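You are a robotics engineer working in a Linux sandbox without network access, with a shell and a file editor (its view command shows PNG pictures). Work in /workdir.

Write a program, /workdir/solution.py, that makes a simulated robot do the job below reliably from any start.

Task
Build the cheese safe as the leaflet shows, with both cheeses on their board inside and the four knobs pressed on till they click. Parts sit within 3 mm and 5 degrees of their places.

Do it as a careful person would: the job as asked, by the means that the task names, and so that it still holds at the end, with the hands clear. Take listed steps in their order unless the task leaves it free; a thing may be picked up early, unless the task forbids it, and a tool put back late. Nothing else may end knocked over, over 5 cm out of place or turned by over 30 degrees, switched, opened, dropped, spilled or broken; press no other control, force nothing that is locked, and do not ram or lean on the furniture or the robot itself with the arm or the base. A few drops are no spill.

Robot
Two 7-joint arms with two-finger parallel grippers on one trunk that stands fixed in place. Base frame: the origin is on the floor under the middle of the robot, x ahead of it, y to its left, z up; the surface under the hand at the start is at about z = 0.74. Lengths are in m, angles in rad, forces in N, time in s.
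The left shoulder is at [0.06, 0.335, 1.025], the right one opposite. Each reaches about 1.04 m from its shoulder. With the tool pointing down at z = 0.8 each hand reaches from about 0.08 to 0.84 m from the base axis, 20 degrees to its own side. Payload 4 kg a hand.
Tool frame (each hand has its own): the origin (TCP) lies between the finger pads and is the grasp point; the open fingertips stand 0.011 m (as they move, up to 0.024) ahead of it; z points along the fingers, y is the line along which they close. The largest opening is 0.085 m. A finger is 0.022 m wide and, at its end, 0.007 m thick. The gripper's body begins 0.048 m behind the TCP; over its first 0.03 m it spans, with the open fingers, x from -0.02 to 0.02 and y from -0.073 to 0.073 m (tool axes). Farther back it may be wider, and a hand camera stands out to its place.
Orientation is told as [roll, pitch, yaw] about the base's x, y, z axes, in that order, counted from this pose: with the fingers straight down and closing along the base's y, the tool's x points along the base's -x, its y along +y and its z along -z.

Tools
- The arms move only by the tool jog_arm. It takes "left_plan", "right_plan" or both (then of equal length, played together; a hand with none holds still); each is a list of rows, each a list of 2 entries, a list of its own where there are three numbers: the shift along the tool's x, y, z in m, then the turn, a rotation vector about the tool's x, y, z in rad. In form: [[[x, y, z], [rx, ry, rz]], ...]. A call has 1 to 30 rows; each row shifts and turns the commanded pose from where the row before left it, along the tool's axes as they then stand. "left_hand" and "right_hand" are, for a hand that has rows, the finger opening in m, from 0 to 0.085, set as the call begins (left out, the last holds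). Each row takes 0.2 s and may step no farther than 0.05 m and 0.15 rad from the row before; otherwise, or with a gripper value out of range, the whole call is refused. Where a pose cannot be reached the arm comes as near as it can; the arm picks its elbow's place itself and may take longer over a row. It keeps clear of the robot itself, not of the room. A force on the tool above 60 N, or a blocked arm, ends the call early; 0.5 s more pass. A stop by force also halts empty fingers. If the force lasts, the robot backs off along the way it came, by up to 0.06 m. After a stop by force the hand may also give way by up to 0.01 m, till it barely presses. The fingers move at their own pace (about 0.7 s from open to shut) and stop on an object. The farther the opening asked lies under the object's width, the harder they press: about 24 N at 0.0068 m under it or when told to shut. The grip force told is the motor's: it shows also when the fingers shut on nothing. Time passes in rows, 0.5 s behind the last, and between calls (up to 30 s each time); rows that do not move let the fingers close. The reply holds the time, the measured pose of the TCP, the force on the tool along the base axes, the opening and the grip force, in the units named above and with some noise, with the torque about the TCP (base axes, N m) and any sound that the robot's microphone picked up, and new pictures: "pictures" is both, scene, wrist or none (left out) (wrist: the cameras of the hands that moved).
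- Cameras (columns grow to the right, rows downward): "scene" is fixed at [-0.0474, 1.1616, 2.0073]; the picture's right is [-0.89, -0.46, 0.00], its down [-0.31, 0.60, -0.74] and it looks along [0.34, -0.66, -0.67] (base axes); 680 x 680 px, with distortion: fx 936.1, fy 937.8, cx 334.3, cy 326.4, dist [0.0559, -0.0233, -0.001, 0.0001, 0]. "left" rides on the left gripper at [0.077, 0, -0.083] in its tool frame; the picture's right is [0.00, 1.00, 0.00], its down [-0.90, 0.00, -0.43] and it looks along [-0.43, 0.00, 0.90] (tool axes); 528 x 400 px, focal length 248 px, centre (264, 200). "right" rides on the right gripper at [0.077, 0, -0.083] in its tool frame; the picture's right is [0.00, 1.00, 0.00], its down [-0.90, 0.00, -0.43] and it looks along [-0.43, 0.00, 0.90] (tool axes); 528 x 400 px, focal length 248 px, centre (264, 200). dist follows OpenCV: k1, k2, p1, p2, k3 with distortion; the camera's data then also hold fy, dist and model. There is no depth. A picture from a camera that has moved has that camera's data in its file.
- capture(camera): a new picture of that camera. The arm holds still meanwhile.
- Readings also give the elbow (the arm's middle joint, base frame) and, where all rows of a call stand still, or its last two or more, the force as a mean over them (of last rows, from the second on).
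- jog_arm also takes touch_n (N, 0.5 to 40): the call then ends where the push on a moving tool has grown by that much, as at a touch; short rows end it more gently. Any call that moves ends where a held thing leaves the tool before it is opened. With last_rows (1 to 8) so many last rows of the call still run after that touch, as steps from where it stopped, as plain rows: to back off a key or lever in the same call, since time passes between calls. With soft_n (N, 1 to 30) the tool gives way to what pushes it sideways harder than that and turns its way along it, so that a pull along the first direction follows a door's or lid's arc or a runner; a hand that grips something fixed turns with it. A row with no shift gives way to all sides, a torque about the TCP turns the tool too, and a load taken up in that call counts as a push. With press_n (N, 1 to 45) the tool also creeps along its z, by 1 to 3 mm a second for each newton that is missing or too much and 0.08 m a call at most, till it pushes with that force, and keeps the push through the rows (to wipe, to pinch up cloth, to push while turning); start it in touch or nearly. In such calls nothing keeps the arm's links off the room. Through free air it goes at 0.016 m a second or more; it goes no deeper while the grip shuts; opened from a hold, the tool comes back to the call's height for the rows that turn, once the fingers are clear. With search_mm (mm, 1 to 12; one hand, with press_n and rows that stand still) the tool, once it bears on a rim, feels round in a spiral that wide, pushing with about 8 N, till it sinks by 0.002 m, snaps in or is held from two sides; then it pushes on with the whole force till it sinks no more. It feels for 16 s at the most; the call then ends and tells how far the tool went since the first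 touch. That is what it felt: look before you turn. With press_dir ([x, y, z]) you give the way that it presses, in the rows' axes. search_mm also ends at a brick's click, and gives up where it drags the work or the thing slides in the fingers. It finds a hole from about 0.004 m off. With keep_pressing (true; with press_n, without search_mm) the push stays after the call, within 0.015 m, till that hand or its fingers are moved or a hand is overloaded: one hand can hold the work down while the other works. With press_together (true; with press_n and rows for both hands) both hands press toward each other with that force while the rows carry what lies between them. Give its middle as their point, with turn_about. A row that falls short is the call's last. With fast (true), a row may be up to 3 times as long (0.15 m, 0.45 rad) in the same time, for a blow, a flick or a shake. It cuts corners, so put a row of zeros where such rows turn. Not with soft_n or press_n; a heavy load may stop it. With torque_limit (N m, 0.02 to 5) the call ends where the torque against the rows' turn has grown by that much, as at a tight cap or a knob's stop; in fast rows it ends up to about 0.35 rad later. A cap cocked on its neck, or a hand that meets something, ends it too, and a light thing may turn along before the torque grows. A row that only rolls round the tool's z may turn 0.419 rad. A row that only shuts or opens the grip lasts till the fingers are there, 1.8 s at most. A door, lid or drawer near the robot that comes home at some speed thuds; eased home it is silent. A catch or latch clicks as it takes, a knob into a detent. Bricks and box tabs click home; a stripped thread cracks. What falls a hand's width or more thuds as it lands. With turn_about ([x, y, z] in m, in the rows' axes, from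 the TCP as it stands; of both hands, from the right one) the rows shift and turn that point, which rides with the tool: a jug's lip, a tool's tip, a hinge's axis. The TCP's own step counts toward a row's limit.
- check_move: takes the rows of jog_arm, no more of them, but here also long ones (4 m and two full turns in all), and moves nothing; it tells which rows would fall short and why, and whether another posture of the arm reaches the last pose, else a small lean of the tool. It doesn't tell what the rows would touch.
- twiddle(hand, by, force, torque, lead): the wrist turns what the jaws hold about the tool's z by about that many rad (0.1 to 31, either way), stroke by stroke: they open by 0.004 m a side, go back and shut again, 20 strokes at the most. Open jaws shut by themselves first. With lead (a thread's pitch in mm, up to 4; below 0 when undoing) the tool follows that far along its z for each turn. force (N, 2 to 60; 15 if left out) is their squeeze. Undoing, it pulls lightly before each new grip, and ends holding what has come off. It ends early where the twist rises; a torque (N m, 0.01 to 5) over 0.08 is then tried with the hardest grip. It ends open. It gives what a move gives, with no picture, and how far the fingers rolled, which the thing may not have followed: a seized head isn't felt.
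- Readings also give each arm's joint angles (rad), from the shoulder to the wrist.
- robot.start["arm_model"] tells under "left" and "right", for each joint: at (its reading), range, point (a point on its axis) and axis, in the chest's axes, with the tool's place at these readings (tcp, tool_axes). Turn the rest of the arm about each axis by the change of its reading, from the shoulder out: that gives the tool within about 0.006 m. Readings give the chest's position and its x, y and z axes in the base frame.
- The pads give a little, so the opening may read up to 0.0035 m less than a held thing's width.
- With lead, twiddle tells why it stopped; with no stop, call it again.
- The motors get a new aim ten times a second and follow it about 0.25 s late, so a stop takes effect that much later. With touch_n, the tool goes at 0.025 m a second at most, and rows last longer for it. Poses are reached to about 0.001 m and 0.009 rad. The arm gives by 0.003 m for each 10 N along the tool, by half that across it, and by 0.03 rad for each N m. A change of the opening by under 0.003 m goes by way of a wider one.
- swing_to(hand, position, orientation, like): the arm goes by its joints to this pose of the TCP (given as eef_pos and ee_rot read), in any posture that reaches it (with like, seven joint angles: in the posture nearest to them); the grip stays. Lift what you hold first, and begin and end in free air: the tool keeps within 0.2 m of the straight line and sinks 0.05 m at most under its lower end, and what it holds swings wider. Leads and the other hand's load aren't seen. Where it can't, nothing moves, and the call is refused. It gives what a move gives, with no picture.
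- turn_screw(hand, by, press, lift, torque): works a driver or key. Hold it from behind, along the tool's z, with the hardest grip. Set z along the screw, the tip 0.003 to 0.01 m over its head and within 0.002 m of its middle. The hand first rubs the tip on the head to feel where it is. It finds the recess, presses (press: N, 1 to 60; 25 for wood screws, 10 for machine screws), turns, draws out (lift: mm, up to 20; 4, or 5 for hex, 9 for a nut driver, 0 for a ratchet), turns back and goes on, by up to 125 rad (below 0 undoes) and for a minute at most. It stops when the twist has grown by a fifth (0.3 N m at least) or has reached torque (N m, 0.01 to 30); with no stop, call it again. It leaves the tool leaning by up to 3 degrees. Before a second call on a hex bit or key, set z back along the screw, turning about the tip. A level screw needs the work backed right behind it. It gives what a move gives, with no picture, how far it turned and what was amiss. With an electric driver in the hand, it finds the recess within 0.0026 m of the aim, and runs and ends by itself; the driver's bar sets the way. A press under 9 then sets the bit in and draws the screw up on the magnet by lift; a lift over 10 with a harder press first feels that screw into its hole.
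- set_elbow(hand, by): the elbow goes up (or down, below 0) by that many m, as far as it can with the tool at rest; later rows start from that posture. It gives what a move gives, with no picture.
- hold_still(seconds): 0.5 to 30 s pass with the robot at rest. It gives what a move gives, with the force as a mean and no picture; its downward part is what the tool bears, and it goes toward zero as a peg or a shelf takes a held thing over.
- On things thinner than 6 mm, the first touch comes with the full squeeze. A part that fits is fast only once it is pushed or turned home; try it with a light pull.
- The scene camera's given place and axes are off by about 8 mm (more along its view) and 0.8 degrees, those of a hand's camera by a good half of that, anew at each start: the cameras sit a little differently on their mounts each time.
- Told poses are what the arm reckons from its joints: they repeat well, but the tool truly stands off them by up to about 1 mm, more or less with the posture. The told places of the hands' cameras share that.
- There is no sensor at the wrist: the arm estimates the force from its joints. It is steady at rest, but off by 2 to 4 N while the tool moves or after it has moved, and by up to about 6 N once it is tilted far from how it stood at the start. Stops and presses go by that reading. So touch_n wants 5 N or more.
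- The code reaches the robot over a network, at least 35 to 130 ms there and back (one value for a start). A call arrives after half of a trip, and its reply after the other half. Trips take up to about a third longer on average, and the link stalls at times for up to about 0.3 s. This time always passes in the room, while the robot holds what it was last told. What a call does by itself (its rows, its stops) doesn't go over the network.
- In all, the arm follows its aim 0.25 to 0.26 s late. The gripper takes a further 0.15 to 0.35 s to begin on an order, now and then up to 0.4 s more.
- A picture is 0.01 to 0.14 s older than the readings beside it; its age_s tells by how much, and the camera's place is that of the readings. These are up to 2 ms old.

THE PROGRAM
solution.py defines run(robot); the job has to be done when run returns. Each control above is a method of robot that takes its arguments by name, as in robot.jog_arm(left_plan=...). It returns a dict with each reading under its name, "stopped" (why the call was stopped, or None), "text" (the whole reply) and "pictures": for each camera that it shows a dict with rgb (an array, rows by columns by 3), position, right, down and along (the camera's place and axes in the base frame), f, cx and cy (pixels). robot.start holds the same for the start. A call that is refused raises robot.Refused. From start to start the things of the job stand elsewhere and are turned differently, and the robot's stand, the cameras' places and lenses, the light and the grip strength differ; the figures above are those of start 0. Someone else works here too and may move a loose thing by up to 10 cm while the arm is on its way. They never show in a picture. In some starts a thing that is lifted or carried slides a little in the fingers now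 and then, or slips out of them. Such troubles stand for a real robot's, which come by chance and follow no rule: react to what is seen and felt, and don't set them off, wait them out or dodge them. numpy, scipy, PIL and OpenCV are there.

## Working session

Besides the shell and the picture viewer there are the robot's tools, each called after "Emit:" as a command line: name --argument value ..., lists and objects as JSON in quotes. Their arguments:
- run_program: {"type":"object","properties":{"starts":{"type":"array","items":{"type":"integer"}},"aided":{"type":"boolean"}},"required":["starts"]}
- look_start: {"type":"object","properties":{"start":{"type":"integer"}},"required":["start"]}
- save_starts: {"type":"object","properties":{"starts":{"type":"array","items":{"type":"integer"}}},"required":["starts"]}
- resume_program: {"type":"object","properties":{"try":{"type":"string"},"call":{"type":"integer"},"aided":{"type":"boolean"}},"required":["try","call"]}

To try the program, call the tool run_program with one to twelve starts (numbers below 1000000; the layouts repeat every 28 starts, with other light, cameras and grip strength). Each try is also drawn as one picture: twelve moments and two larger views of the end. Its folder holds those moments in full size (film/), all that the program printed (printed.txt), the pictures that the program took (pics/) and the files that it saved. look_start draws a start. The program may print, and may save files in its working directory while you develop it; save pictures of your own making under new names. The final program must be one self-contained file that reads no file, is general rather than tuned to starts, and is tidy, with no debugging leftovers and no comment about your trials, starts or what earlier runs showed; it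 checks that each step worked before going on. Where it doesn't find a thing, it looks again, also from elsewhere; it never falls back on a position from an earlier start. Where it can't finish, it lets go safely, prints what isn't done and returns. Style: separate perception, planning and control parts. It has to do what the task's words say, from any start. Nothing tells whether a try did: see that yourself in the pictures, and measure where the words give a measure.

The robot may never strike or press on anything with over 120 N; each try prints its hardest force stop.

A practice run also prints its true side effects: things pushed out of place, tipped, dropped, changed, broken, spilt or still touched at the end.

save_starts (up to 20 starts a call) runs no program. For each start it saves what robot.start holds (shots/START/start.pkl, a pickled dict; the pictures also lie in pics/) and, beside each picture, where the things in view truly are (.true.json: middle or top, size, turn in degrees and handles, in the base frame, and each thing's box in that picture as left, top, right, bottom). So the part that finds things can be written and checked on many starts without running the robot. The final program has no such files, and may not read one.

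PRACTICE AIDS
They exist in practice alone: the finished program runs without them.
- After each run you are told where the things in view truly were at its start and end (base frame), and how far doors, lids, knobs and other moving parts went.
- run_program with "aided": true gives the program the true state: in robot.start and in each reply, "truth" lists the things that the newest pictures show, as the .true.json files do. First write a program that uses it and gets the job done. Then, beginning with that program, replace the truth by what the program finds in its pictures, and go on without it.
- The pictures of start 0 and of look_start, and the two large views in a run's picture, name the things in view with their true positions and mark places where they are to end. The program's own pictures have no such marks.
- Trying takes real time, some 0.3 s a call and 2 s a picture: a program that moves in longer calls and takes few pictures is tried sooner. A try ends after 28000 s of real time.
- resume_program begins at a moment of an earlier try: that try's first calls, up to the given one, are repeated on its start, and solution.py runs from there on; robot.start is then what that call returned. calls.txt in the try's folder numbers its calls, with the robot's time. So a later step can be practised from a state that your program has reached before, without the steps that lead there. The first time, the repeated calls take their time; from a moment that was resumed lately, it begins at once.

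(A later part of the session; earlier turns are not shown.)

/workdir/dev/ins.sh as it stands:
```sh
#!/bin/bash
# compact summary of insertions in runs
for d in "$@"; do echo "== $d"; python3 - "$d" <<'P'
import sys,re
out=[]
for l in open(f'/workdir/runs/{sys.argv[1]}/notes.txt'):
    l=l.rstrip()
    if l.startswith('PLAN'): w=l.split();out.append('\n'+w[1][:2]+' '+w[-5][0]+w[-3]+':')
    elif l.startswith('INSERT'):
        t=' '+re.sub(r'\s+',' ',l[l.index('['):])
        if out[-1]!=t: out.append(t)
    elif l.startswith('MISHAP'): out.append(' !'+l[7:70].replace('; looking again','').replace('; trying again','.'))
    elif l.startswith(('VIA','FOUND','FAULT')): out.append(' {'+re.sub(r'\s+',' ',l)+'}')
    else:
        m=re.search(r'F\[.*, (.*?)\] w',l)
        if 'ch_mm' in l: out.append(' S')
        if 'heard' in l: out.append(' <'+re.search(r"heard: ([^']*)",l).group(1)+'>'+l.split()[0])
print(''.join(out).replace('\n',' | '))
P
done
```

Emit:
run_program --starts '[236,237,238,239,240,241,242,243,244,245]' --aided true

```text
start 236: the program ran to its end; ended at 1297 s after 307 calls; force stops 0; side effects: cs post3 on the floor; picture: runs/038_start236/film.png
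truly, at the start (base frame, m): cheese safe base middle [0.56, -0.168, 0.757], turned -9.0 degrees; corner post middle [0.506, 0.177, 0.811], turned -121.0 degrees; corner post middle [0.48, 0.135, 0.811], turned -121.0 degrees; corner post middle [0.454, 0.092, 0.811], turned -121.0 degrees; corner post middle [0.428, 0.049, 0.811], turned -121.0 degrees; short gauze panel middle [0.593, -0.37, 0.792], turned -89.0 degrees; short gauze panel middle [0.633, -0.37, 0.792], turned -89.0 degrees; long gauze panel middle [0.673, -0.369, 0.792], turned -89.0 degrees; long gauze panel middle [0.713, -0.369, 0.792], turned -89.0 degrees; cheese board middle [0.462, -0.343, 0.758], turned -6.0 degrees; small goat cheese middle [0.635, -0.504, 0.755], turned 5.0 degrees; cheese safe roof middle [0.645, 0.105, 0.761], turned -90.0 degrees; wooden knob middle [0.776, 0.117, 0.753], turned -170.0 degrees; wooden knob middle [0.697, 0.314, 0.753], turned -26.0 degrees; wooden knob middle [0.51, 0.302, 0.753], turned 152.0 degrees; wooden knob middle [0.866, 0.162, 0.753], turned 169.0 degrees
truly, at the end (base frame, m): cheese safe base middle [0.56, -0.168, 0.757], turned -9.0 degrees; corner post middle [0.63, -0.235, 0.816], turned 81.0 degrees; corner post middle [0.648, -0.125, 0.816], turned 173.0 degrees; corner post middle [0.49, -0.101, 0.816], turned -99.0 degrees; corner post middle [0.301, -0.062, 0.011], turned -50.0 degrees; short gauze panel middle [0.593, -0.37, 0.792], turned -89.0 degrees; short gauze panel middle [0.633, -0.37, 0.792], turned -89.0 degrees; long gauze panel middle [0.673, -0.369, 0.792], turned -89.0 degrees; long gauze panel middle [0.713, -0.369, 0.792], turned -89.0 degrees; cheese board middle [0.561, -0.168, 0.787], turned -9.0 degrees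; small goat cheese middle [0.528, -0.163, 0.793], turned 37.0 degrees; small goat cheese middle [0.594, -0.174, 0.793], turned 116.0 degrees; cheese safe roof middle [0.645, 0.105, 0.761], turned -90.0 degrees; wooden knob middle [0.776, 0.117, 0.753], turned -170.0 degrees; wooden knob middle [0.697, 0.314, 0.753], turned -26.0 degrees; wooden knob middle [0.51, 0.302, 0.753], turned 152.0 degrees
79 the post fell out of the fingers; looking again
128 the post needs a closer look; looking again
161 the post fell out of the fingers; looking again
305 stopping: the post is nowhere to be found
307 not in place: post, short panel, short panel, long panel, long panel, roof, knob, knob, knob, knob
307 calls 307 real 1654 cpu 353

start 237: the program ran to its end; ended at 1255 s after 387 calls; force stops 0; side effects: none; picture: runs/038_start237/film.png
truly, at the start (base frame, m): cheese safe base middle [0.546, -0.145, 0.757], turned 137.0 degrees; corner post middle [0.471, 0.2, 0.811], turned -110.0 degrees; corner post middle [0.454, 0.153, 0.811], turned -110.0 degrees; corner post middle [0.437, 0.106, 0.811], turned -110.0 degrees; corner post middle [0.42, 0.059, 0.811], turned -110.0 degrees; short gauze panel middle [0.593, -0.387, 0.792], turned -109.0 degrees; short gauze panel middle [0.631, -0.4, 0.792], turned -109.0 degrees; long gauze panel middle [0.669, -0.413, 0.792], turned -109.0 degrees; long gauze panel middle [0.707, -0.426, 0.792], turned -109.0 degrees; cheese board middle [0.43, -0.37, 0.758], turned 32.0 degrees; small goat cheese middle [0.526, -0.612, 0.755], turned -121.0 degrees; small goat cheese middle [0.493, -0.506, 0.755], turned 70.0 degrees; cheese safe roof middle [0.643, 0.137, 0.761], turned -85.0 degrees;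 wooden knob middle [0.558, 0.289, 0.753], turned -159.0 degrees; wooden knob middle [0.83, 0.255, 0.753], turned 68.0 degrees; wooden knob middle [0.504, 0.336, 0.753], turned 14.0 degrees
truly, at the end (base frame, m): cheese safe base middle [0.546, -0.145, 0.757], turned 137.0 degrees; corner post middle [0.449, -0.133, 0.817], turned -43.0 degrees; corner post middle [0.567, -0.241, 0.816], turned 47.0 degrees; short gauze panel middle [0.488, -0.091, 0.813], turned -133.0 degrees; long gauze panel middle [0.508, -0.187, 0.813], turned 137.0 degrees; cheese board middle [0.547, -0.146, 0.787], turned 137.0 degrees; small goat cheese middle [0.522, -0.122, 0.793], turned 57.0 degrees; cheese safe roof middle [0.546, -0.146, 0.88], turned -42.0 degrees; wooden knob middle [0.567, -0.241, 0.882], turned -141.0 degrees; wooden knob middle [0.45, -0.133, 0.882], turned 40.0 degrees; wooden knob middle [0.643, -0.158, 0.882], turned -44.0 degrees; wooden knob middle [0.525, -0.05, 0.882], turned -165.0 degrees
83 the post fell out of the fingers; looking again
119 the post needs a closer look; looking again
156 the post needs a closer look; looking again
174 the post fell out of the fingers; looking again
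387 the cheese safe is built
387 calls 387 real 1360 cpu 215

start 238: the program ran to its end; ended at 2212 s after 469 calls; force stops 0; side effects: none; picture: runs/038_start238/film.png
truly, at the start (base frame, m): cheese safe base middle [0.553, 0.01, 0.757], turned -163.0 degrees; corner post middle [0.513, 0.31, 0.811], turned -100.0 degrees; corner post middle [0.504, 0.261, 0.811], turned -100.0 degrees; corner post middle [0.495, 0.212, 0.811], turned -100.0 degrees; corner post middle [0.486, 0.163, 0.811], turned -100.0 degrees; short gauze panel middle [0.615, -0.248, 0.792], turned -92.0 degrees; short gauze panel middle [0.655, -0.249, 0.792], turned -92.0 degrees; long gauze panel middle [0.695, -0.25, 0.792], turned -92.0 degrees; long gauze panel middle [0.735, -0.252, 0.792], turned -92.0 degrees; cheese board middle [0.49, -0.21, 0.758], turned 28.0 degrees; small goat cheese middle [0.481, -0.48, 0.755], turned 128.0 degrees; small goat cheese middle [0.514, -0.355, 0.755], turned -93.0 degrees; cheese safe roof middle [0.645, 0.255, 0.761], turned -90.0 degrees; wooden knob middle [0.777, 0.354, 0.753], turned 130.0 degrees; wooden knob middle [0.709, 0.403, 0.753], turned -73.0 degrees; wooden knob middle [0.777, 0.113, 0.753], turned 177.0 degrees
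truly, at the end (base frame, m): cheese safe base middle [0.55, 0.011, 0.757], turned -163.0 degrees; corner post middle [0.643, -0.019, 0.816], turned 106.0 degrees; corner post middle [0.49, -0.066, 0.816], turned 16.0 degrees; corner post middle [0.611, 0.088, 0.816], turned -164.0 degrees; corner post middle [0.566, -0.042, 0.78], turned 107.0 degrees; short gauze panel middle [0.615, -0.248, 0.792], turned -92.0 degrees; short gauze panel middle [0.655, -0.249, 0.792], turned -92.0 degrees; long gauze panel middle [0.695, -0.25, 0.792], turned -92.0 degrees; long gauze panel middle [0.735, -0.252, 0.792], turned -92.0 degrees; cheese board middle [0.55, 0.011, 0.787], turned 17.0 degrees; small goat cheese middle [0.582, 0.021, 0.793], turned 175.0 degrees; small goat cheese middle [0.52, 0.002, 0.793], turned -61.0 degrees; cheese safe roof middle [0.645, 0.255, 0.761], turned -90.0 degrees; wooden knob middle [0.777, 0.354, 0.753], turned 130.0 degrees; wooden knob middle [0.709, 0.403, 0.753], turned -73.0 degrees; wooden knob middle [0.777, 0.113, 0.753], turned 177.0 degrees
70 the post needs a closer look; looking again
89 the post fell out of the fingers; looking again
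148 the post doesn't go in; trying again
175 the post fell out of the fingers; looking again
209 the post needs a closer look; looking again
241 no post can be brought to its place; looking again
255 no post can be brought to its place; looking again
267 no post can be brought to its place; looking again
279 no post can be brought to its place; looking again
310 no post can be brought to its place; looking again
322 no post can be brought to its place; looking again
334 no post can be brought to its place; looking again
346 no post can be brought to its place; looking again
377 no post can be brought to its place; looking again
389 no post can be brought to its place; looking again
401 no post can be brought to its place; looking again
413 no post can be brought to its place; looking again
444 no post can be brought to its place; looking again
455 no post can be brought to its place; looking again
467 stopping: giving up on a post
469 not in place: post, short panel, short panel, long panel, long panel, roof, knob, knob, knob, knob
469 calls 469 real 2935 cpu 1229

start 239: the program ran to its end; ended at 1310 s after 376 calls; force stops 0; side effects: none; picture: runs/038_start239/film.png
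truly, at the start (base frame, m): cheese safe base middle [0.54, -0.134, 0.757], turned 179.0 degrees; corner post middle [0.539, 0.235, 0.811], turned -104.0 degrees; corner post middle [0.528, 0.187, 0.811], turned -104.0 degrees; corner post middle [0.516, 0.138, 0.811], turned -104.0 degrees; corner post middle [0.504, 0.09, 0.811], turned -104.0 degrees; short gauze panel middle [0.704, -0.302, 0.792], turned -88.0 degrees; short gauze panel middle [0.744, -0.301, 0.792], turned -88.0 degrees; long gauze panel middle [0.784, -0.299, 0.792], turned -88.0 degrees; long gauze panel middle [0.824, -0.298, 0.792], turned -88.0 degrees; cheese board middle [0.764, -0.109, 0.758], turned 93.0 degrees; small goat cheese middle [0.565, -0.519, 0.755], turned -94.0 degrees; small goat cheese middle [0.564, -0.33, 0.755], turned -118.0 degrees; cheese safe roof middle [0.691, 0.111, 0.761], turned -107.0 degrees; wooden knob middle [0.865, 0.219, 0.753], turned 35.0 degrees; wooden knob middle [0.573, 0.36, 0.753], turned 81.0 degrees; wooden knob middle [0.562, 0.405, 0.753], turned 151.0 degrees
truly, at the end (base frame, m): cheese safe base middle [0.54, -0.134, 0.757], turned 179.0 degrees; corner post middle [0.459, -0.188, 0.817], turned -1.0 degrees; long gauze panel middle [0.54, -0.189, 0.813], turned 179.0 degrees; cheese board middle [0.54, -0.134, 0.787], turned 179.0 degrees; small goat cheese middle [0.506, -0.134, 0.793], turned -104.0 degrees; cheese safe roof middle [0.541, -0.134, 0.88], turned 179.0 degrees; wooden knob middle [0.459, -0.188, 0.882], turned 1.0 degrees; wooden knob middle [0.619, -0.191, 0.882], turned 80.0 degrees; wooden knob middle [0.461, -0.077, 0.882], turned 120.0 degrees; wooden knob middle [0.621, -0.08, 0.882], turned -39.0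 degrees
80 the post fell out of the fingers; looking again
116 the post needs a closer look; looking again
153 the post fell out of the fingers; looking again
175 the post needs a closer look; looking again
336 the knob isn't where it was; looking again
376 the cheese safe is built
376 calls 376 real 1627 cpu 295

start 240: the program ran to its end; ended at 1883 s after 519 calls; force stops 0; side effects: none; picture: runs/038_start240/film.png
truly, at the start (base frame, m): cheese safe base middle [0.588, -0.182, 0.757], turned 14.0 degrees; corner post middle [0.445, 0.186, 0.811], turned -67.0 degrees; corner post middle [0.465, 0.14, 0.811], turned -67.0 degrees; corner post middle [0.484, 0.094, 0.811], turned -67.0 degrees; corner post middle [0.504, 0.048, 0.811], turned -67.0 degrees; short gauze panel middle [0.622, -0.425, 0.792], turned -82.0 degrees; short gauze panel middle [0.662, -0.419, 0.792], turned -82.0 degrees; long gauze panel middle [0.701, -0.414, 0.792], turned -82.0 degrees; long gauze panel middle [0.741, -0.409, 0.792], turned -82.0 degrees; cheese board middle [0.449, -0.417, 0.758], turned 54.0 degrees; small goat cheese middle [0.635, -0.587, 0.755], turned 83.0 degrees; small goat cheese middle [0.754, -0.169, 0.755], turned -105.0 degrees; cheese safe roof middle [0.636, 0.087, 0.761], turned -88.0 degrees; wooden knob middle [0.628, 0.238, 0.753], turned 176.0 degrees; wooden knob middle [0.694, 0.244, 0.753], turned 85.0 degrees; wooden knob middle [0.749, -0.011, 0.753], turned -16.0 degrees
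truly, at the end (base frame, m): cheese safe base middle [0.588, -0.182, 0.757], turned 14.0 degrees; corner post middle [0.679, -0.218, 0.817], turned 104.0 degrees; corner post middle [0.523, -0.255, 0.816], turned 14.0 degrees; corner post middle [0.497, -0.147, 0.816], turned -76.0 degrees; short gauze panel middle [0.51, -0.201, 0.813], turned 104.0 degrees; long gauze panel middle [0.601, -0.236, 0.813], turned 14.0 degrees; cheese board middle [0.588, -0.182, 0.787], turned 13.0 degrees; small goat cheese middle [0.556, -0.19, 0.793], turned -121.0 degrees; cheese safe roof middle [0.588, -0.182, 0.88], turned -166.0 degrees; wooden knob middle [0.652, -0.11, 0.882], turned 144.0 degrees; wooden knob middle [0.523, -0.255, 0.882], turned 38.0 degrees; wooden knob middle [0.679, -0.218, 0.882], turned -17.0 degrees; wooden knob middle [0.497, -0.147, 0.882], turned -140.0 degrees
82 the post fell out of the fingers; looking again
127 the post needs a closer look; looking again
147 the post fell out of the fingers; looking again
194 the right arm was stopped on its way; trying again
201 the right arm was stopped on its way; trying again
213 the post needs a closer look; looking again
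232 the post stands otherwise than was thought; looking again
270 the post needs a closer look; looking again
282 the post isn't where it was; looking again
324 the post needs a closer look; looking again
519 the cheese safe is built
519 calls 519 real 2151 cpu 441

start 241: the program ran to its end; ended at 1330 s after 415 calls; force stops 0; side effects: none; picture: runs/038_start241/film.png
truly, at the start (base frame, m): cheese safe base middle [0.709, -0.176, 0.757], turned 4.0 degrees; corner post middle [0.534, 0.129, 0.811], turned -90.0 degrees; corner post middle [0.534, 0.079, 0.811], turned -90.0 degrees; corner post middle [0.534, 0.029, 0.811], turned -90.0 degrees; corner post middle [0.534, -0.021, 0.811], turned -90.0 degrees; short gauze panel middle [0.62, -0.427, 0.792], turned -77.0 degrees; short gauze panel middle [0.659, -0.419, 0.792], turned -77.0 degrees; long gauze panel middle [0.698, -0.41, 0.792], turned -77.0 degrees; long gauze panel middle [0.737, -0.401, 0.792], turned -77.0 degrees; cheese board middle [0.528, -0.163, 0.758], turned 91.0 degrees; small goat cheese middle [0.737, -0.567, 0.755], turned -57.0 degrees; small goat cheese middle [0.831, -0.529, 0.755], turned -38.0 degrees; cheese safe roof middle [0.665, 0.074, 0.761], turned -93.0 degrees; wooden knob middle [0.76, 0.272, 0.753], turned -99.0 degrees; wooden knob middle [0.568, 0.216, 0.753], turned 15.0 degrees; wooden knob middle [0.785, -0.023, 0.753], turned -2.0 degrees
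truly, at the end (base frame, m): cheese safe base middle [0.633, -0.195, 0.757], turned 4.0 degrees; corner post middle [0.55, -0.145, 0.817], turned -86.0 degrees; corner post middle [0.558, -0.256, 0.816], turned 5.0 degrees; short gauze panel middle [0.554, -0.201, 0.813], turned 94.0 degrees; long gauze panel middle [0.638, -0.25, 0.813], turned 4.0 degrees; cheese safe roof middle [0.634, -0.195, 0.88], turned -176.0 degrees; wooden knob middle [0.558, -0.256, 0.882], turned -142.0 degrees; wooden knob middle [0.717, -0.245, 0.882], turned -11.0 degrees; wooden knob middle [0.709, -0.133, 0.882], turned -43.0 degrees; wooden knob middle [0.55, -0.145, 0.882], turned -52.0 degrees
84 the post needs a closer look; looking again
105 the post fell out of the fingers; looking again
151 the post needs a closer look; looking again
187 the post fell out of the fingers; looking again
223 the post needs a closer look; looking again
415 the cheese safe is built
415 calls 415 real 1418 cpu 235

start 242: the program ran to its end; ended at 1810 s after 425 calls; force stops 0; side effects: none; picture: runs/038_start242/film.png
truly, at the start (base frame, m): cheese safe base middle [0.677, -0.069, 0.757], turned -88.0 degrees; corner post middle [0.52, 0.288, 0.811], turned -79.0 degrees; corner post middle [0.529, 0.239, 0.811], turned -79.0 degrees; corner post middle [0.539, 0.19, 0.811], turned -79.0 degrees; corner post middle [0.548, 0.141, 0.811], turned -79.0 degrees; short gauze panel middle [0.625, -0.283, 0.792], turned -95.0 degrees; short gauze panel middle [0.665, -0.286, 0.792], turned -95.0 degrees; long gauze panel middle [0.705, -0.29, 0.792], turned -95.0 degrees; long gauze panel middle [0.745, -0.293, 0.792], turned -95.0 degrees; cheese board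 middle [0.498, -0.229, 0.758], turned -33.0 degrees; small goat cheese middle [0.623, -0.456, 0.755], turned 47.0 degrees; small goat cheese middle [0.834, -0.409, 0.755], turned 145.0 degrees; cheese safe roof middle [0.756, 0.147, 0.761], turned 174.0 degrees; wooden knob middle [0.578, 0.463, 0.753], turned 2.0 degrees; wooden knob middle [0.612, 0.324, 0.753], turned 10.0 degrees; wooden knob middle [0.705, 0.266, 0.753], turned 32.0 degrees
truly, at the end (base frame, m): cheese safe base middle [0.677, -0.069, 0.757], turned -88.0 degrees; corner post middle [0.736, -0.146, 0.816], turned 93.0 degrees; corner post middle [0.624, -0.15, 0.816], turned 2.0 degrees; corner post middle [0.73, 0.014, 0.816], turned -178.0 degrees; corner post middle [0.81, -0.065, 0.751], turned -172.0 degrees; short gauze panel middle [0.625, -0.283, 0.792], turned -95.0 degrees; short gauze panel middle [0.665, -0.286, 0.792], turned -95.0 degrees; long gauze panel middle [0.705, -0.29, 0.792], turned -95.0 degrees; long gauze panel middle [0.745, -0.293, 0.792], turned -95.0 degrees; cheese board middle [0.678, -0.069, 0.787], turned -88.0 degrees; small goat cheese middle [0.678, -0.102, 0.793], turned 138.0 degrees; small goat cheese middle [0.676, -0.035, 0.793], turned -122.0 degrees; cheese safe roof middle [0.756, 0.147, 0.761], turned 174.0 degrees; wooden knob middle [0.578, 0.463, 0.753], turned 2.0 degrees; wooden knob middle [0.612, 0.324, 0.753], turned 10.0 degrees; wooden knob middle [0.705, 0.266, 0.753], turned 32.0 degrees
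74 the post needs a closer look; looking again
95 the post fell out of the fingers; looking again
160 the post fell out of the fingers; looking again
198 the post needs a closer look; looking again
208 no post can be brought to its place; looking again
220 no post can be brought to its place; looking again
231 no post can be brought to its place; looking again
242 no post can be brought to its place; looking again
272 no post can be brought to its place; looking again
283 no post can be brought to its place; looking again
295 no post can be brought to its place; looking again
306 no post can be brought to its place; looking again
336 no post can be brought to its place; looking again
347 no post can be brought to its place; looking again
359 no post can be brought to its place; looking again
370 no post can be brought to its place; looking again
400 no post can be brought to its place; looking again
411 no post can be brought to its place; looking again
423 stopping: giving up on a post
425 not in place: post, short panel, short panel, long panel, long panel, roof, knob, knob, knob, knob
425 calls 425 real 2012 cpu 474

start 243: the program ran to its end; ended at 1507 s after 436 calls; force stops 0; side effects: none; picture: runs/038_start243/film.png
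truly, at the start (base frame, m): cheese safe base middle [0.561, -0.161, 0.757], turned -78.0 degrees; corner post middle [0.506, 0.17, 0.811], turned -84.0 degrees; corner post middle [0.511, 0.121, 0.811], turned -84.0 degrees; corner post middle [0.517, 0.071, 0.811], turned -84.0 degrees; corner post middle [0.522, 0.021, 0.811], turned -84.0 degrees; short gauze panel middle [0.705, -0.371, 0.792], turned -90.0 degrees; short gauze panel middle [0.745, -0.371, 0.792], turned -90.0 degrees; long gauze panel middle [0.785, -0.371, 0.792], turned -90.0 degrees; long gauze panel middle [0.825, -0.37, 0.792], turned -90.0 degrees; cheese board middle [0.727, -0.556, 0.758], turned 71.0 degrees; small goat cheese middle [0.893, -0.439, 0.755], turned -25.0 degrees; small goat cheese middle [0.603, -0.551, 0.755], turned -111.0 degrees; cheese safe roof middle [0.74, 0.11, 0.761], turned 112.0 degrees; wooden knob middle [0.64, 0.374, 0.753], turned -168.0 degrees; wooden knob middle [0.758, 0.321, 0.753], turned -28.0 degrees; wooden knob middle [0.588, 0.296, 0.753], turned 173.0 degrees
truly, at the end (base frame, m): cheese safe base middle [0.561, -0.161, 0.757], turned -78.0 degrees; corner post middle [0.49, -0.094, 0.817], turned -78.0 degrees; corner post middle [0.523, -0.251, 0.816], turned 12.0 degrees; short gauze panel middle [0.578, -0.239, 0.813], turned 12.0 degrees; long gauze panel middle [0.507, -0.172, 0.813], turned -78.0 degrees; cheese board middle [0.562, -0.161, 0.787], turned 102.0 degrees; small goat cheese middle [0.569, -0.193, 0.793], turned -10.0 degrees; cheese safe roof middle [0.563, -0.161, 0.88], turned 102.0 degrees; wooden knob middle [0.49, -0.094, 0.882], turned 127.0 degrees; wooden knob middle [0.6, -0.071, 0.882], turned -61.0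 degrees; wooden knob middle [0.523, -0.251, 0.882], turned 124.0 degrees; wooden knob middle [0.633, -0.228, 0.882], turned -55.0 degrees
64 the cheese isn't where it was; looking again
128 the post fell out of the fingers; looking again
169 the post needs a closer look; looking again
190 the post fell out of the fingers; looking again
244 the post needs a closer look; looking again
436 the cheese safe is built
436 calls 436 real 1634 cpu 305

start 244: the program ran to its end; ended at 1297 s after 392 calls; force stops 0; side effects: none; picture: runs/038_start244/film.png
truly, at the start (base frame, m): cheese safe base middle [0.6, -0.193, 0.757], turned -62.0 degrees; corner post middle [0.469, 0.157, 0.811], turned -89.0 degrees; corner post middle [0.47, 0.107, 0.811], turned -89.0 degrees; corner post middle [0.471, 0.057, 0.811], turned -89.0 degrees; corner post middle [0.471, 0.007, 0.811], turned -89.0 degrees; short gauze panel middle [0.571, -0.474, 0.792], turned -75.0 degrees; short gauze panel middle [0.609, -0.464, 0.792], turned -75.0 degrees; long gauze panel middle [0.648, -0.454, 0.792], turned -75.0 degrees; long gauze panel middle [0.687, -0.444, 0.792], turned -75.0 degrees; cheese board middle [0.475, -0.564, 0.758], turned 92.0 degrees; small goat cheese middle [0.712, -0.612, 0.755], turned -73.0 degrees; small goat cheese middle [0.611, -0.688, 0.755], turned 35.0 degrees; cheese safe roof middle [0.593, 0.077, 0.761], turned -93.0 degrees; wooden knob middle [0.841, 0.304, 0.753], turned -89.0 degrees; wooden knob middle [0.779, 0.102, 0.753], turned -40.0 degrees; wooden knob middle [0.843, 0.117, 0.753], turned 100.0 degrees
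truly, at the end (base frame, m): cheese safe base middle [0.6, -0.193, 0.757], turned -62.0 degrees; corner post middle [0.588, -0.29, 0.816], turned 28.0 degrees; corner post middle [0.611, -0.097, 0.816], turned -152.0 degrees; corner post middle [0.513, -0.149, 0.817], turned -62.0 degrees; short gauze panel middle [0.563, -0.123, 0.813], turned 28.0 degrees; long gauze panel middle [0.551, -0.22, 0.813], turned -62.0 degrees; cheese board middle [0.6, -0.193, 0.787], turned 118.0 degrees; small goat cheese middle [0.584, -0.163, 0.793], turned -75.0 degrees; cheese safe roof middle [0.599, -0.193, 0.88], turned -62.0 degrees; wooden knob middle [0.588, -0.29, 0.882], turned -149.0 degrees; wooden knob middle [0.513, -0.149, 0.882], turned 69.0 degrees; wooden knob middle [0.611, -0.097, 0.882], turned 112.0 degrees; panel holder middle [0.629, -0.459, 0.754], turned -75.0 degrees
86 the post fell out of the fingers; looking again
135 the post needs a closer look; looking again
153 the post fell out of the fingers; looking again
202 the post needs a closer look; looking again
392 the cheese safe is built
392 calls 392 real 1347 cpu 215

start 245: the program ran to its end; ended at 2148 s after 483 calls; force stops 0; side effects: none; picture: runs/038_start245/film.png
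truly, at the start (base frame, m): cheese safe base middle [0.551, -0.202, 0.757], turned 10.0 degrees; corner post middle [0.437, 0.177, 0.811], turned -83.0 degrees; corner post middle [0.443, 0.128, 0.811], turned -83.0 degrees; corner post middle [0.45, 0.078, 0.811], turned -83.0 degrees; corner post middle [0.456, 0.028, 0.811], turned -83.0 degrees; short gauze panel middle [0.574, -0.412, 0.792], turned -93.0 degrees; short gauze panel middle [0.614, -0.414, 0.792], turned -93.0 degrees; long gauze panel middle [0.654, -0.416, 0.792], turned -93.0 degrees; long gauze panel middle [0.694, -0.418, 0.792], turned -93.0 degrees; cheese board middle [0.45, -0.483, 0.758], turned -169.0 degrees; small goat cheese middle [0.428, -0.386, 0.755], turned 106.0 degrees; small goat cheese middle [0.673, -0.558, 0.755], turned 108.0 degrees; cheese safe roof middle [0.626, 0.048, 0.761], turned -80.0 degrees; wooden knob middle [0.721, 0.285, 0.753], turned -38.0 degrees; wooden knob middle [0.485, 0.262, 0.753], turned -54.0 degrees; wooden knob middle [0.832, 0.122, 0.753], turned -164.0 degrees
truly, at the end (base frame, m): cheese safe base middle [0.551, -0.202, 0.757], turned 10.0 degrees; corner post middle [0.543, -0.04, 0.751], turned -169.0 degrees; corner post middle [0.621, -0.134, 0.816], turned -171.0 degrees; corner post middle [0.482, -0.271, 0.816], turned 9.0 degrees; corner post middle [0.639, -0.245, 0.816], turned 99.0 degrees; short gauze panel middle [0.574, -0.412, 0.792], turned -93.0 degrees; short gauze panel middle [0.614, -0.414, 0.792], turned -93.0 degrees; long gauze panel middle [0.654, -0.416, 0.792], turned -93.0 degrees; long gauze panel middle [0.694, -0.418, 0.792], turned -93.0 degrees; cheese board middle [0.552, -0.202, 0.787], turned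 -170.0 degrees; small goat cheese middle [0.585, -0.197, 0.793], turned 116.0 degrees; small goat cheese middle [0.519, -0.208, 0.793], turned -167.0 degrees; cheese safe roof middle [0.626, 0.048, 0.761], turned -80.0 degrees; wooden knob middle [0.721, 0.285, 0.753], turned -38.0 degrees; wooden knob middle [0.485, 0.262, 0.753], turned -54.0 degrees; wooden knob middle [0.832, 0.122, 0.753], turned -164.0 degrees
72 the post needs a closer look; looking again
90 the post fell out of the fingers; looking again
140 the post needs a closer look; looking again
163 the post fell out of the fingers; looking again
187 the post fell out of the fingers; looking again
239 no post can be brought to its place; looking again
251 no post can be brought to its place; looking again
265 no post can be brought to its place; looking again
279 no post can be brought to its place; looking again
311 no post can be brought to its place; looking again
323 no post can be brought to its place; looking again
337 no post can be brought to its place; looking again
351 no post can be brought to its place; looking again
383 no post can be brought to its place; looking again
395 no post can be brought to its place; looking again
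409 no post can be brought to its place; looking again
423 no post can be brought to its place; looking again
455 no post can be brought to its place; looking again
467 no post can be brought to its place; looking again
481 stopping: giving up on a post
483 not in place: post, short panel, short panel, long panel, long panel, roof, knob, knob, knob, knob
483 calls 483 real 2186 cpu 529
```

```bash
cd /workdir/dev
./ins.sh 038_start238 038_start242 038_start245 038_start240 038_start236 | sed -E 's/(\{FOUND[^}]*\} )(\{FOUND[^}]*\} )*(!no post can be brought to its place (\{FOUND[^}]*\} )*)+/\1 ...NOPLAN /' | sed -E 's/ fallen (True|False) holder//g' | cut -c1-1900
```

```text
== 038_start238
 {VIA grooves 90 v8} {VIA grooves 180 v8} {VIA grooves 180 v8} {VIA grooves 180 v8} | bo r0: [-1.4 -0.5 0.8] | ch r0: [ 0.2 -0.1 0.3] | ch r0: [-0.4 0.6 0.2] | po r0: [ 0.3 -0.4 1. ] {VIA grooves 90 v1} !the post needs a closer look {FOUND post True [ 0.645 -0.021 0.816] tilt 0 base} | po l0: {FAULT drop at 8/14} !the post fell out of the fingers {VIA grooves 90 v4} {FOUND post True [ 0.581 -0.039 0.779] tilt 90 None} {FOUND post True [ 0.581 -0.039 0.78 ] tilt 90 None} | po l0: S [-3.9 -0.2 0.9] | po r5: S !the post doesn't go in. [-1.4 0.6 1.9] | po l0: {FAULT drop at 5/19} !the post fell out of the fingers {FOUND post True [0.5 0.155 0.827] tilt 0 None} {FOUND post True [0.5 0.155 0.827] tilt 0 None} | po l0: [-0.6 0.2 -0.3] !the post needs a closer look {FOUND post True [ 0.49 -0.066 0.817] tilt 0 base} {VIA poke post right [-0.019 0.005 0. ]} {FOUND post True [ 0.566 -0.042 0.779] tilt 90 None}  ...NOPLAN !stopping: giving up on a post !not in place: post, short panel, short panel, long panel, long 
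== 038_start242
 {VIA grooves 90 v8} {VIA grooves 180 v8} {VIA grooves 180 v8} {VIA grooves 180 v8} | bo r0: [ 0.3 -0.3 0.6] | ch r0: [0.4 0.4 0.3] | ch r10: [-0.5 0.2 0.4] | po r5: [ 0.1 -0.3 -0.4] {VIA grooves 90 v1} !the post needs a closer look {FOUND post True [ 0.736 -0.146 0.817] tilt 0 base} | po r5: {FAULT drop at 5/14} !the post fell out of the fingers {FOUND post True [ 0.81 -0.064 0.751] tilt 89 None} {VIA grooves 90 v4} {FOUND post True [ 0.808 -0.065 0.752] tilt 90 None} | po l-30: [0.5 0.2 0.9] | po r10: [0.1 0.3 0. ] | po r10: {FAULT drop at 5/23} !the post fell out of the fingers {FOUND post True [0.597 0.077 0.772] tilt 89 None} | po r0: {VIA base [ 0.625 -0.149 0.753] tilt 0.0 giver left pitch 90 cost 0.00h42 pinch 0 at [ 0.54 -0.08 0.8 ]} [-0.9 -0.1 -0.6] !the post needs a closer look {FOUND post True [ 0.624 -0.15 0.817] tilt 0 base}  ...NOPLAN {VIA grooves 90 v4} {FOUND post True [ 0.808 -0.065 0.753] tilt 89 None} !no post can be brought to its place {FOUND post True [ 0.808 -0.065 0.753] tilt 89 None} !no post can be brought to its place {FOUND post True [ 0.808 -0.065 0.753] tilt 89 None} !no post can be brought to its place {FOUND post True [ 0.808 -0.065 0.753] tilt 89 None} !no post can be brought to its place {VIA grooves 90 v4} {FOUND post True [ 0.808 -0.065 0.753] tilt 89 None} !no post can be brought to its place {VIA grooves 90 v4} {FOUND post True [ 0.808 -0.065 0.753] tilt 89 None} !no post can be brought to its place {FOUND post True [ 0.808 -0.065 0.753] tilt 89 None} !no post can be brought to its place {VIA grooves 90 v4} {FOUND post True [ 0.808 -0.065 0.753] tilt 89 None} !no post can be brought to its place {VIA grooves 90 v4} {FOUND post True [ 0.808 -0.065 0.752] tilt 89 None} !no post can be brought to its place {FOUND post True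 [ 0.808 -0.065 0.753] tilt 89 None} !no post can be brought to its place {FOUND post True [ 0.808 -0.065 0.753]
== 038_start245
 {VIA grooves 90 v8} {VIA grooves 180 v8} {VIA grooves 180 v8} {VIA grooves 180 v8} | bo r0: [0.3 0.1 1.1] | ch r0: [0.3 0.3 0.8] | ch r0: [1. 0.1 0.2] | po r0: [-0.1 0.1 0. ] {VIA grooves 90 v1} !the post needs a closer look {FOUND post True [ 0.638 -0.244 0.816] tilt 0 base} | po r0: {FAULT drop at 2/14} !the post fell out of the fingers {VIA grooves 90 v4} {FOUND post True [ 0.717 -0.276 0.751] tilt 90 None} {FOUND post True [ 0.716 -0.276 0.75 ] tilt 91 None} | po l-25: {VIA base [ 0.639 -0.244 0.753] tilt 0.0 giver right pitch -80 cost 0.26h41 pinch 0 at [ 0.62 -0.05 0.82]} [-0.2 -0.9 0.7] !the post needs a closer look {FOUND post True [ 0.639 -0.244 0.816] tilt 0 base} | po r0: !the post fell out of the fingers {FOUND post True [0.439 0.177 0.811] tilt 0 post rack} | po r0: {FAULT drop at 20/24} !the post fell out of the fingers {FOUND post True [ 0.543 -0.039 0.751] tilt 90 None} {FOUND post True [ 0.543 -0.039 0.751] tilt 90 None} | po r0: [ 0.2 0.1 -0.2] | po r0: [-0.5 -0.7 0.3] !no post can be brought to its place {FOUND post True [ 0.543 -0.039 0.752] tilt 90 None}  ...NOPLAN !stopping: giving up on a post !not in place: post, short panel, short panel, long panel, long 
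== 038_start240
 {VIA grooves -90 v8} {VIA grooves 180 v8} {VIA grooves 180 v8} {VIA grooves 180 v8} | bo r0: [ 0.1 -0.2 1.1] | ch r0: [ 0.6 -0. 0.5] | ch r0: [1.1 0.6 0.3] | po r0: [-0.3 -0.3 -0.4] | po r0: {FAULT drop at 10/21} <thud>82 !the post fell out of the fingers {VIA grooves 90 v4} {FOUND post True [0.469 0.011 0.751] tilt 89 None} {FOUND post True [0.468 0.01 0.749] tilt 92 None} | po r0: [-0.2 0. -0.3] | po r0: [ 0.1 0.2 -1.1] {VIA grooves -90 v1} !the post needs a closer look {FOUND post True [ 0.522 -0.256 0.816] tilt 0 base} | po r0: {FAULT drop at 10/14} !the post fell out of the fingers {FOUND post True [ 0.506 -0.193 0.779] tilt 90 None} {FOUND post True [ 0.506 -0.194 0.779] tilt 90 None} | po r0: {VIA base [ 0.522 -0.256 0.752] tilt 0.0 giver left pitch -90 cost 0.35h32 pinch 0 at [0.62 0.16 0.81]} !the right arm was stopped on its way. !the right arm was stopped on its way. [-0.2 0.1 -1.8] !the post needs a closer look {FOUND post True [ 0.522 -0.255 0.816] tilt 0 base} {VIA poke post left [0.008 0.029 0. ]} {VIA grooves -90 v1} !the post stands otherwise than was thought {VIA poke post left [0.005 0.019 0. ]} {VIA grooves 90 v4} {FOUND post True [ 0.504 -0.187 0.779] tilt 90 None} | po r-90: {VIA None [0.414 0.022 0.75 ] tilt 1.6} [ -0.5 -0.8 -19.5] !the post needs a closer look {FOUND post True [ 0.431 -0.038 0.75 ] tilt 90 None} | po l0: {VIA base [ 0.497 -0.148 0.752] tilt 0.0 giver right pitch 90 cost 0.15h42 pinch 0 at [0.54 0.08 0.81]} !the post isn't where it was {VIA grooves -90 v3} {FOUND post True [ 0.475 -0.065 0.75 ] tilt 89 None} {FOUND post True [ 0.475 -0.065 0.75 ] tilt 89 None} | po l0: {VIA base [ 0.496 -0.148 0.752] tilt 0.0 giver right pitch 90 cost 0.15h42 pinch 0 at [0.54 0.08 0.81]} [-0.3 0.1 0.1] !the post needs a closer look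 {FOUND post True [ 0.496 -0.147 0.816] tilt 0 base} | sh r0: [0.2 0.4 0.3] | sh r0: [ 0.9 -0.1 0.4] | lo r0: [ 0.8
== 038_start236
 {VIA grooves 90 v8} | bo r0: [1. 0. 0.5] | ch r0: [-0.1 0.2 0.3] | ch r10: [0.1 0.2 0.2] | po r0: [0.1 0.1 0.8] | po r0: {FAULT drop at 17/24} !the post fell out of the fingers {FOUND post True [ 0.615 -0.139 0.789] tilt 81 None} {FOUND post True [ 0.616 -0.139 0.789] tilt 81 None} | po r0: {VIA base [ 0.63 -0.236 0.753] tilt 0.0 giver left pitch -80 cost 1.00h31 pinch 0 at [0.62 0.16 0.82]} [ 0. -0.4 0.5] !the post needs a closer look {FOUND post True [ 0.63 -0.235 0.817] tilt 0 base} | po r0: [-0.2 0.4 1.3] | po l0: {FAULT drop at 8/17} <thud, thud, thud>161 !the post fell out of the fingers {FOUND post False [ 0.462 -0.145 0.804] tilt 0 None} {FOUND post False [ 0.462 -0.145 0.804] tilt 0 None} {FOUND post False [ 0.462 -0.145 0.804] tilt 0 None} {FOUND post False [ 0.462 -0.145 0.804] tilt 0 None} {FOUND post False [ 0.462 -0.145 0.804] tilt 0 None} {FOUND post False [ 0.462 -0.145 0.804] tilt 0 None} {FOUND post False [ 0.462 -0.145 0.804] tilt 0 None} {FOUND post False [ 0.462 -0.145 0.804] tilt 0 None} {FOUND post False [ 0.462 -0.145 0.804] tilt 0 None} {FOUND post False [ 0.462 -0.145 0.804] tilt 0 None} {FOUND post False [ 0.462 -0.145 0.804] tilt 0 None} !stopping: the post is nowhere to be found !not in place: post, short panel, short panel, long panel, long 
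```

```bash
cd /workdir/dev; python - <<'E'
import cv2,numpy as np
ims=[]
for s in (238,242,245):
    im=cv2.imread(f'/workdir/runs/038_start{s}/film.png');ims.append(im[600:1000,120:520])
cv2.imwrite('a.png',cv2.resize(np.hstack(ims),None,fx=1.3,fy=1.3,interpolation=cv2.INTER_CUBIC))
E
ls ../runs/038_start238/film | tail -3; cat k2.py
```

```text
09_1566s.png
10_1954s.png
11_2212s.png
# top views of the saved failures, and a retry of their planning
from p1 import *
def load(f):
    layout,keep,hold,i,k,outline=pickle.load(open(f,'rb'));B=Bench();B.outline=outline;B.things=unpack(keep)
    for t,h in zip(B.things,hold): t.holder=None if h is None else B.things[h]
    th=B.things[i];th.holder=None;th.fallen=bool(tilt_of(th.pose)>.2);seats=leaflet_seats(B.named('base')[0])
    st=pickle.load(open(f'/workdir/shots/{layout}/start.pkl','rb'));return B,th,min(seats,key=lambda s:0) if 0 else seats[k],[A(st,'left'),A(st,'right')]
def top(B,th,label,half=.16,px=240):
    im=np.full((px,px,3),235,np.uint8);uv=lambda p:np.c_[(th.centre[1]-p[:,1])/half+1,(th.centre[0]-p[:,0])/half+1]*px/2
    cv2.polylines(im,[uv(B.outline).astype(np.int32)],True,(200,0,0))
    for t in sorted(B.things,key=lambda t:t.skin[:,2].max()):
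        for _,c in t.shape.clouds:
            p=apply(t.pose,c);g=int(np.clip(190-(p[:,2].max()-.74)*1100,0,255));cv2.fillConvexPoly(im,cv2.convexHull(uv(p).astype(np.int32)),(255,0,0) if t is th else (g,g,g))
    a=uv(np.array([th.centre,th.centre+.03*th.pose[:3,2]])).astype(int);cv2.line(im,tuple(a[0]),tuple(a[1]),(0,0,255),1)
    cv2.putText(im,label,(2,12),0,.4,(0,100,0));return cv2.copyMakeBorder(im,1,1,1,1,0)
if __name__=='__main__':
    ims=[]
    for f in sorted(glob.glob('/tmp/fail/*.pkl')):
        B,th,seat,arms=load(f);P=Planner(B);t0=time.time();plan=P.rescue(arms,th,seat);name=os.path.basename(f)[:-4]
        poke=None if plan else P.poke(arms,th)
        print(name,th.name,plan and f'{plan.cost:.1f}',poke and (poke[1].round(2),round(poke[0].cost,1)),f'{time.time()-t0:.0f}s',end=' | ',flush=True)
        if not (plan or poke):
            n=[len(P.picks(a,th,HANDLING[th.name].rescues)) for a in arms];ims.append(top(B,th,f'{name} {th.centre[:2].round(2)} {n}'))
    print(len(ims),'of',len(glob.glob('/tmp/fail/*.pkl')),'left')
    if not ims: sys.exit()
    ims=ims[:24];ims+=[ims[0]*0]*(-len(ims)%6);cv2.imwrite('a.png',np.vstack([np.hstack(ims[i:i+6]) for i in range(0,len(ims),6)])[...,::-1])
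```

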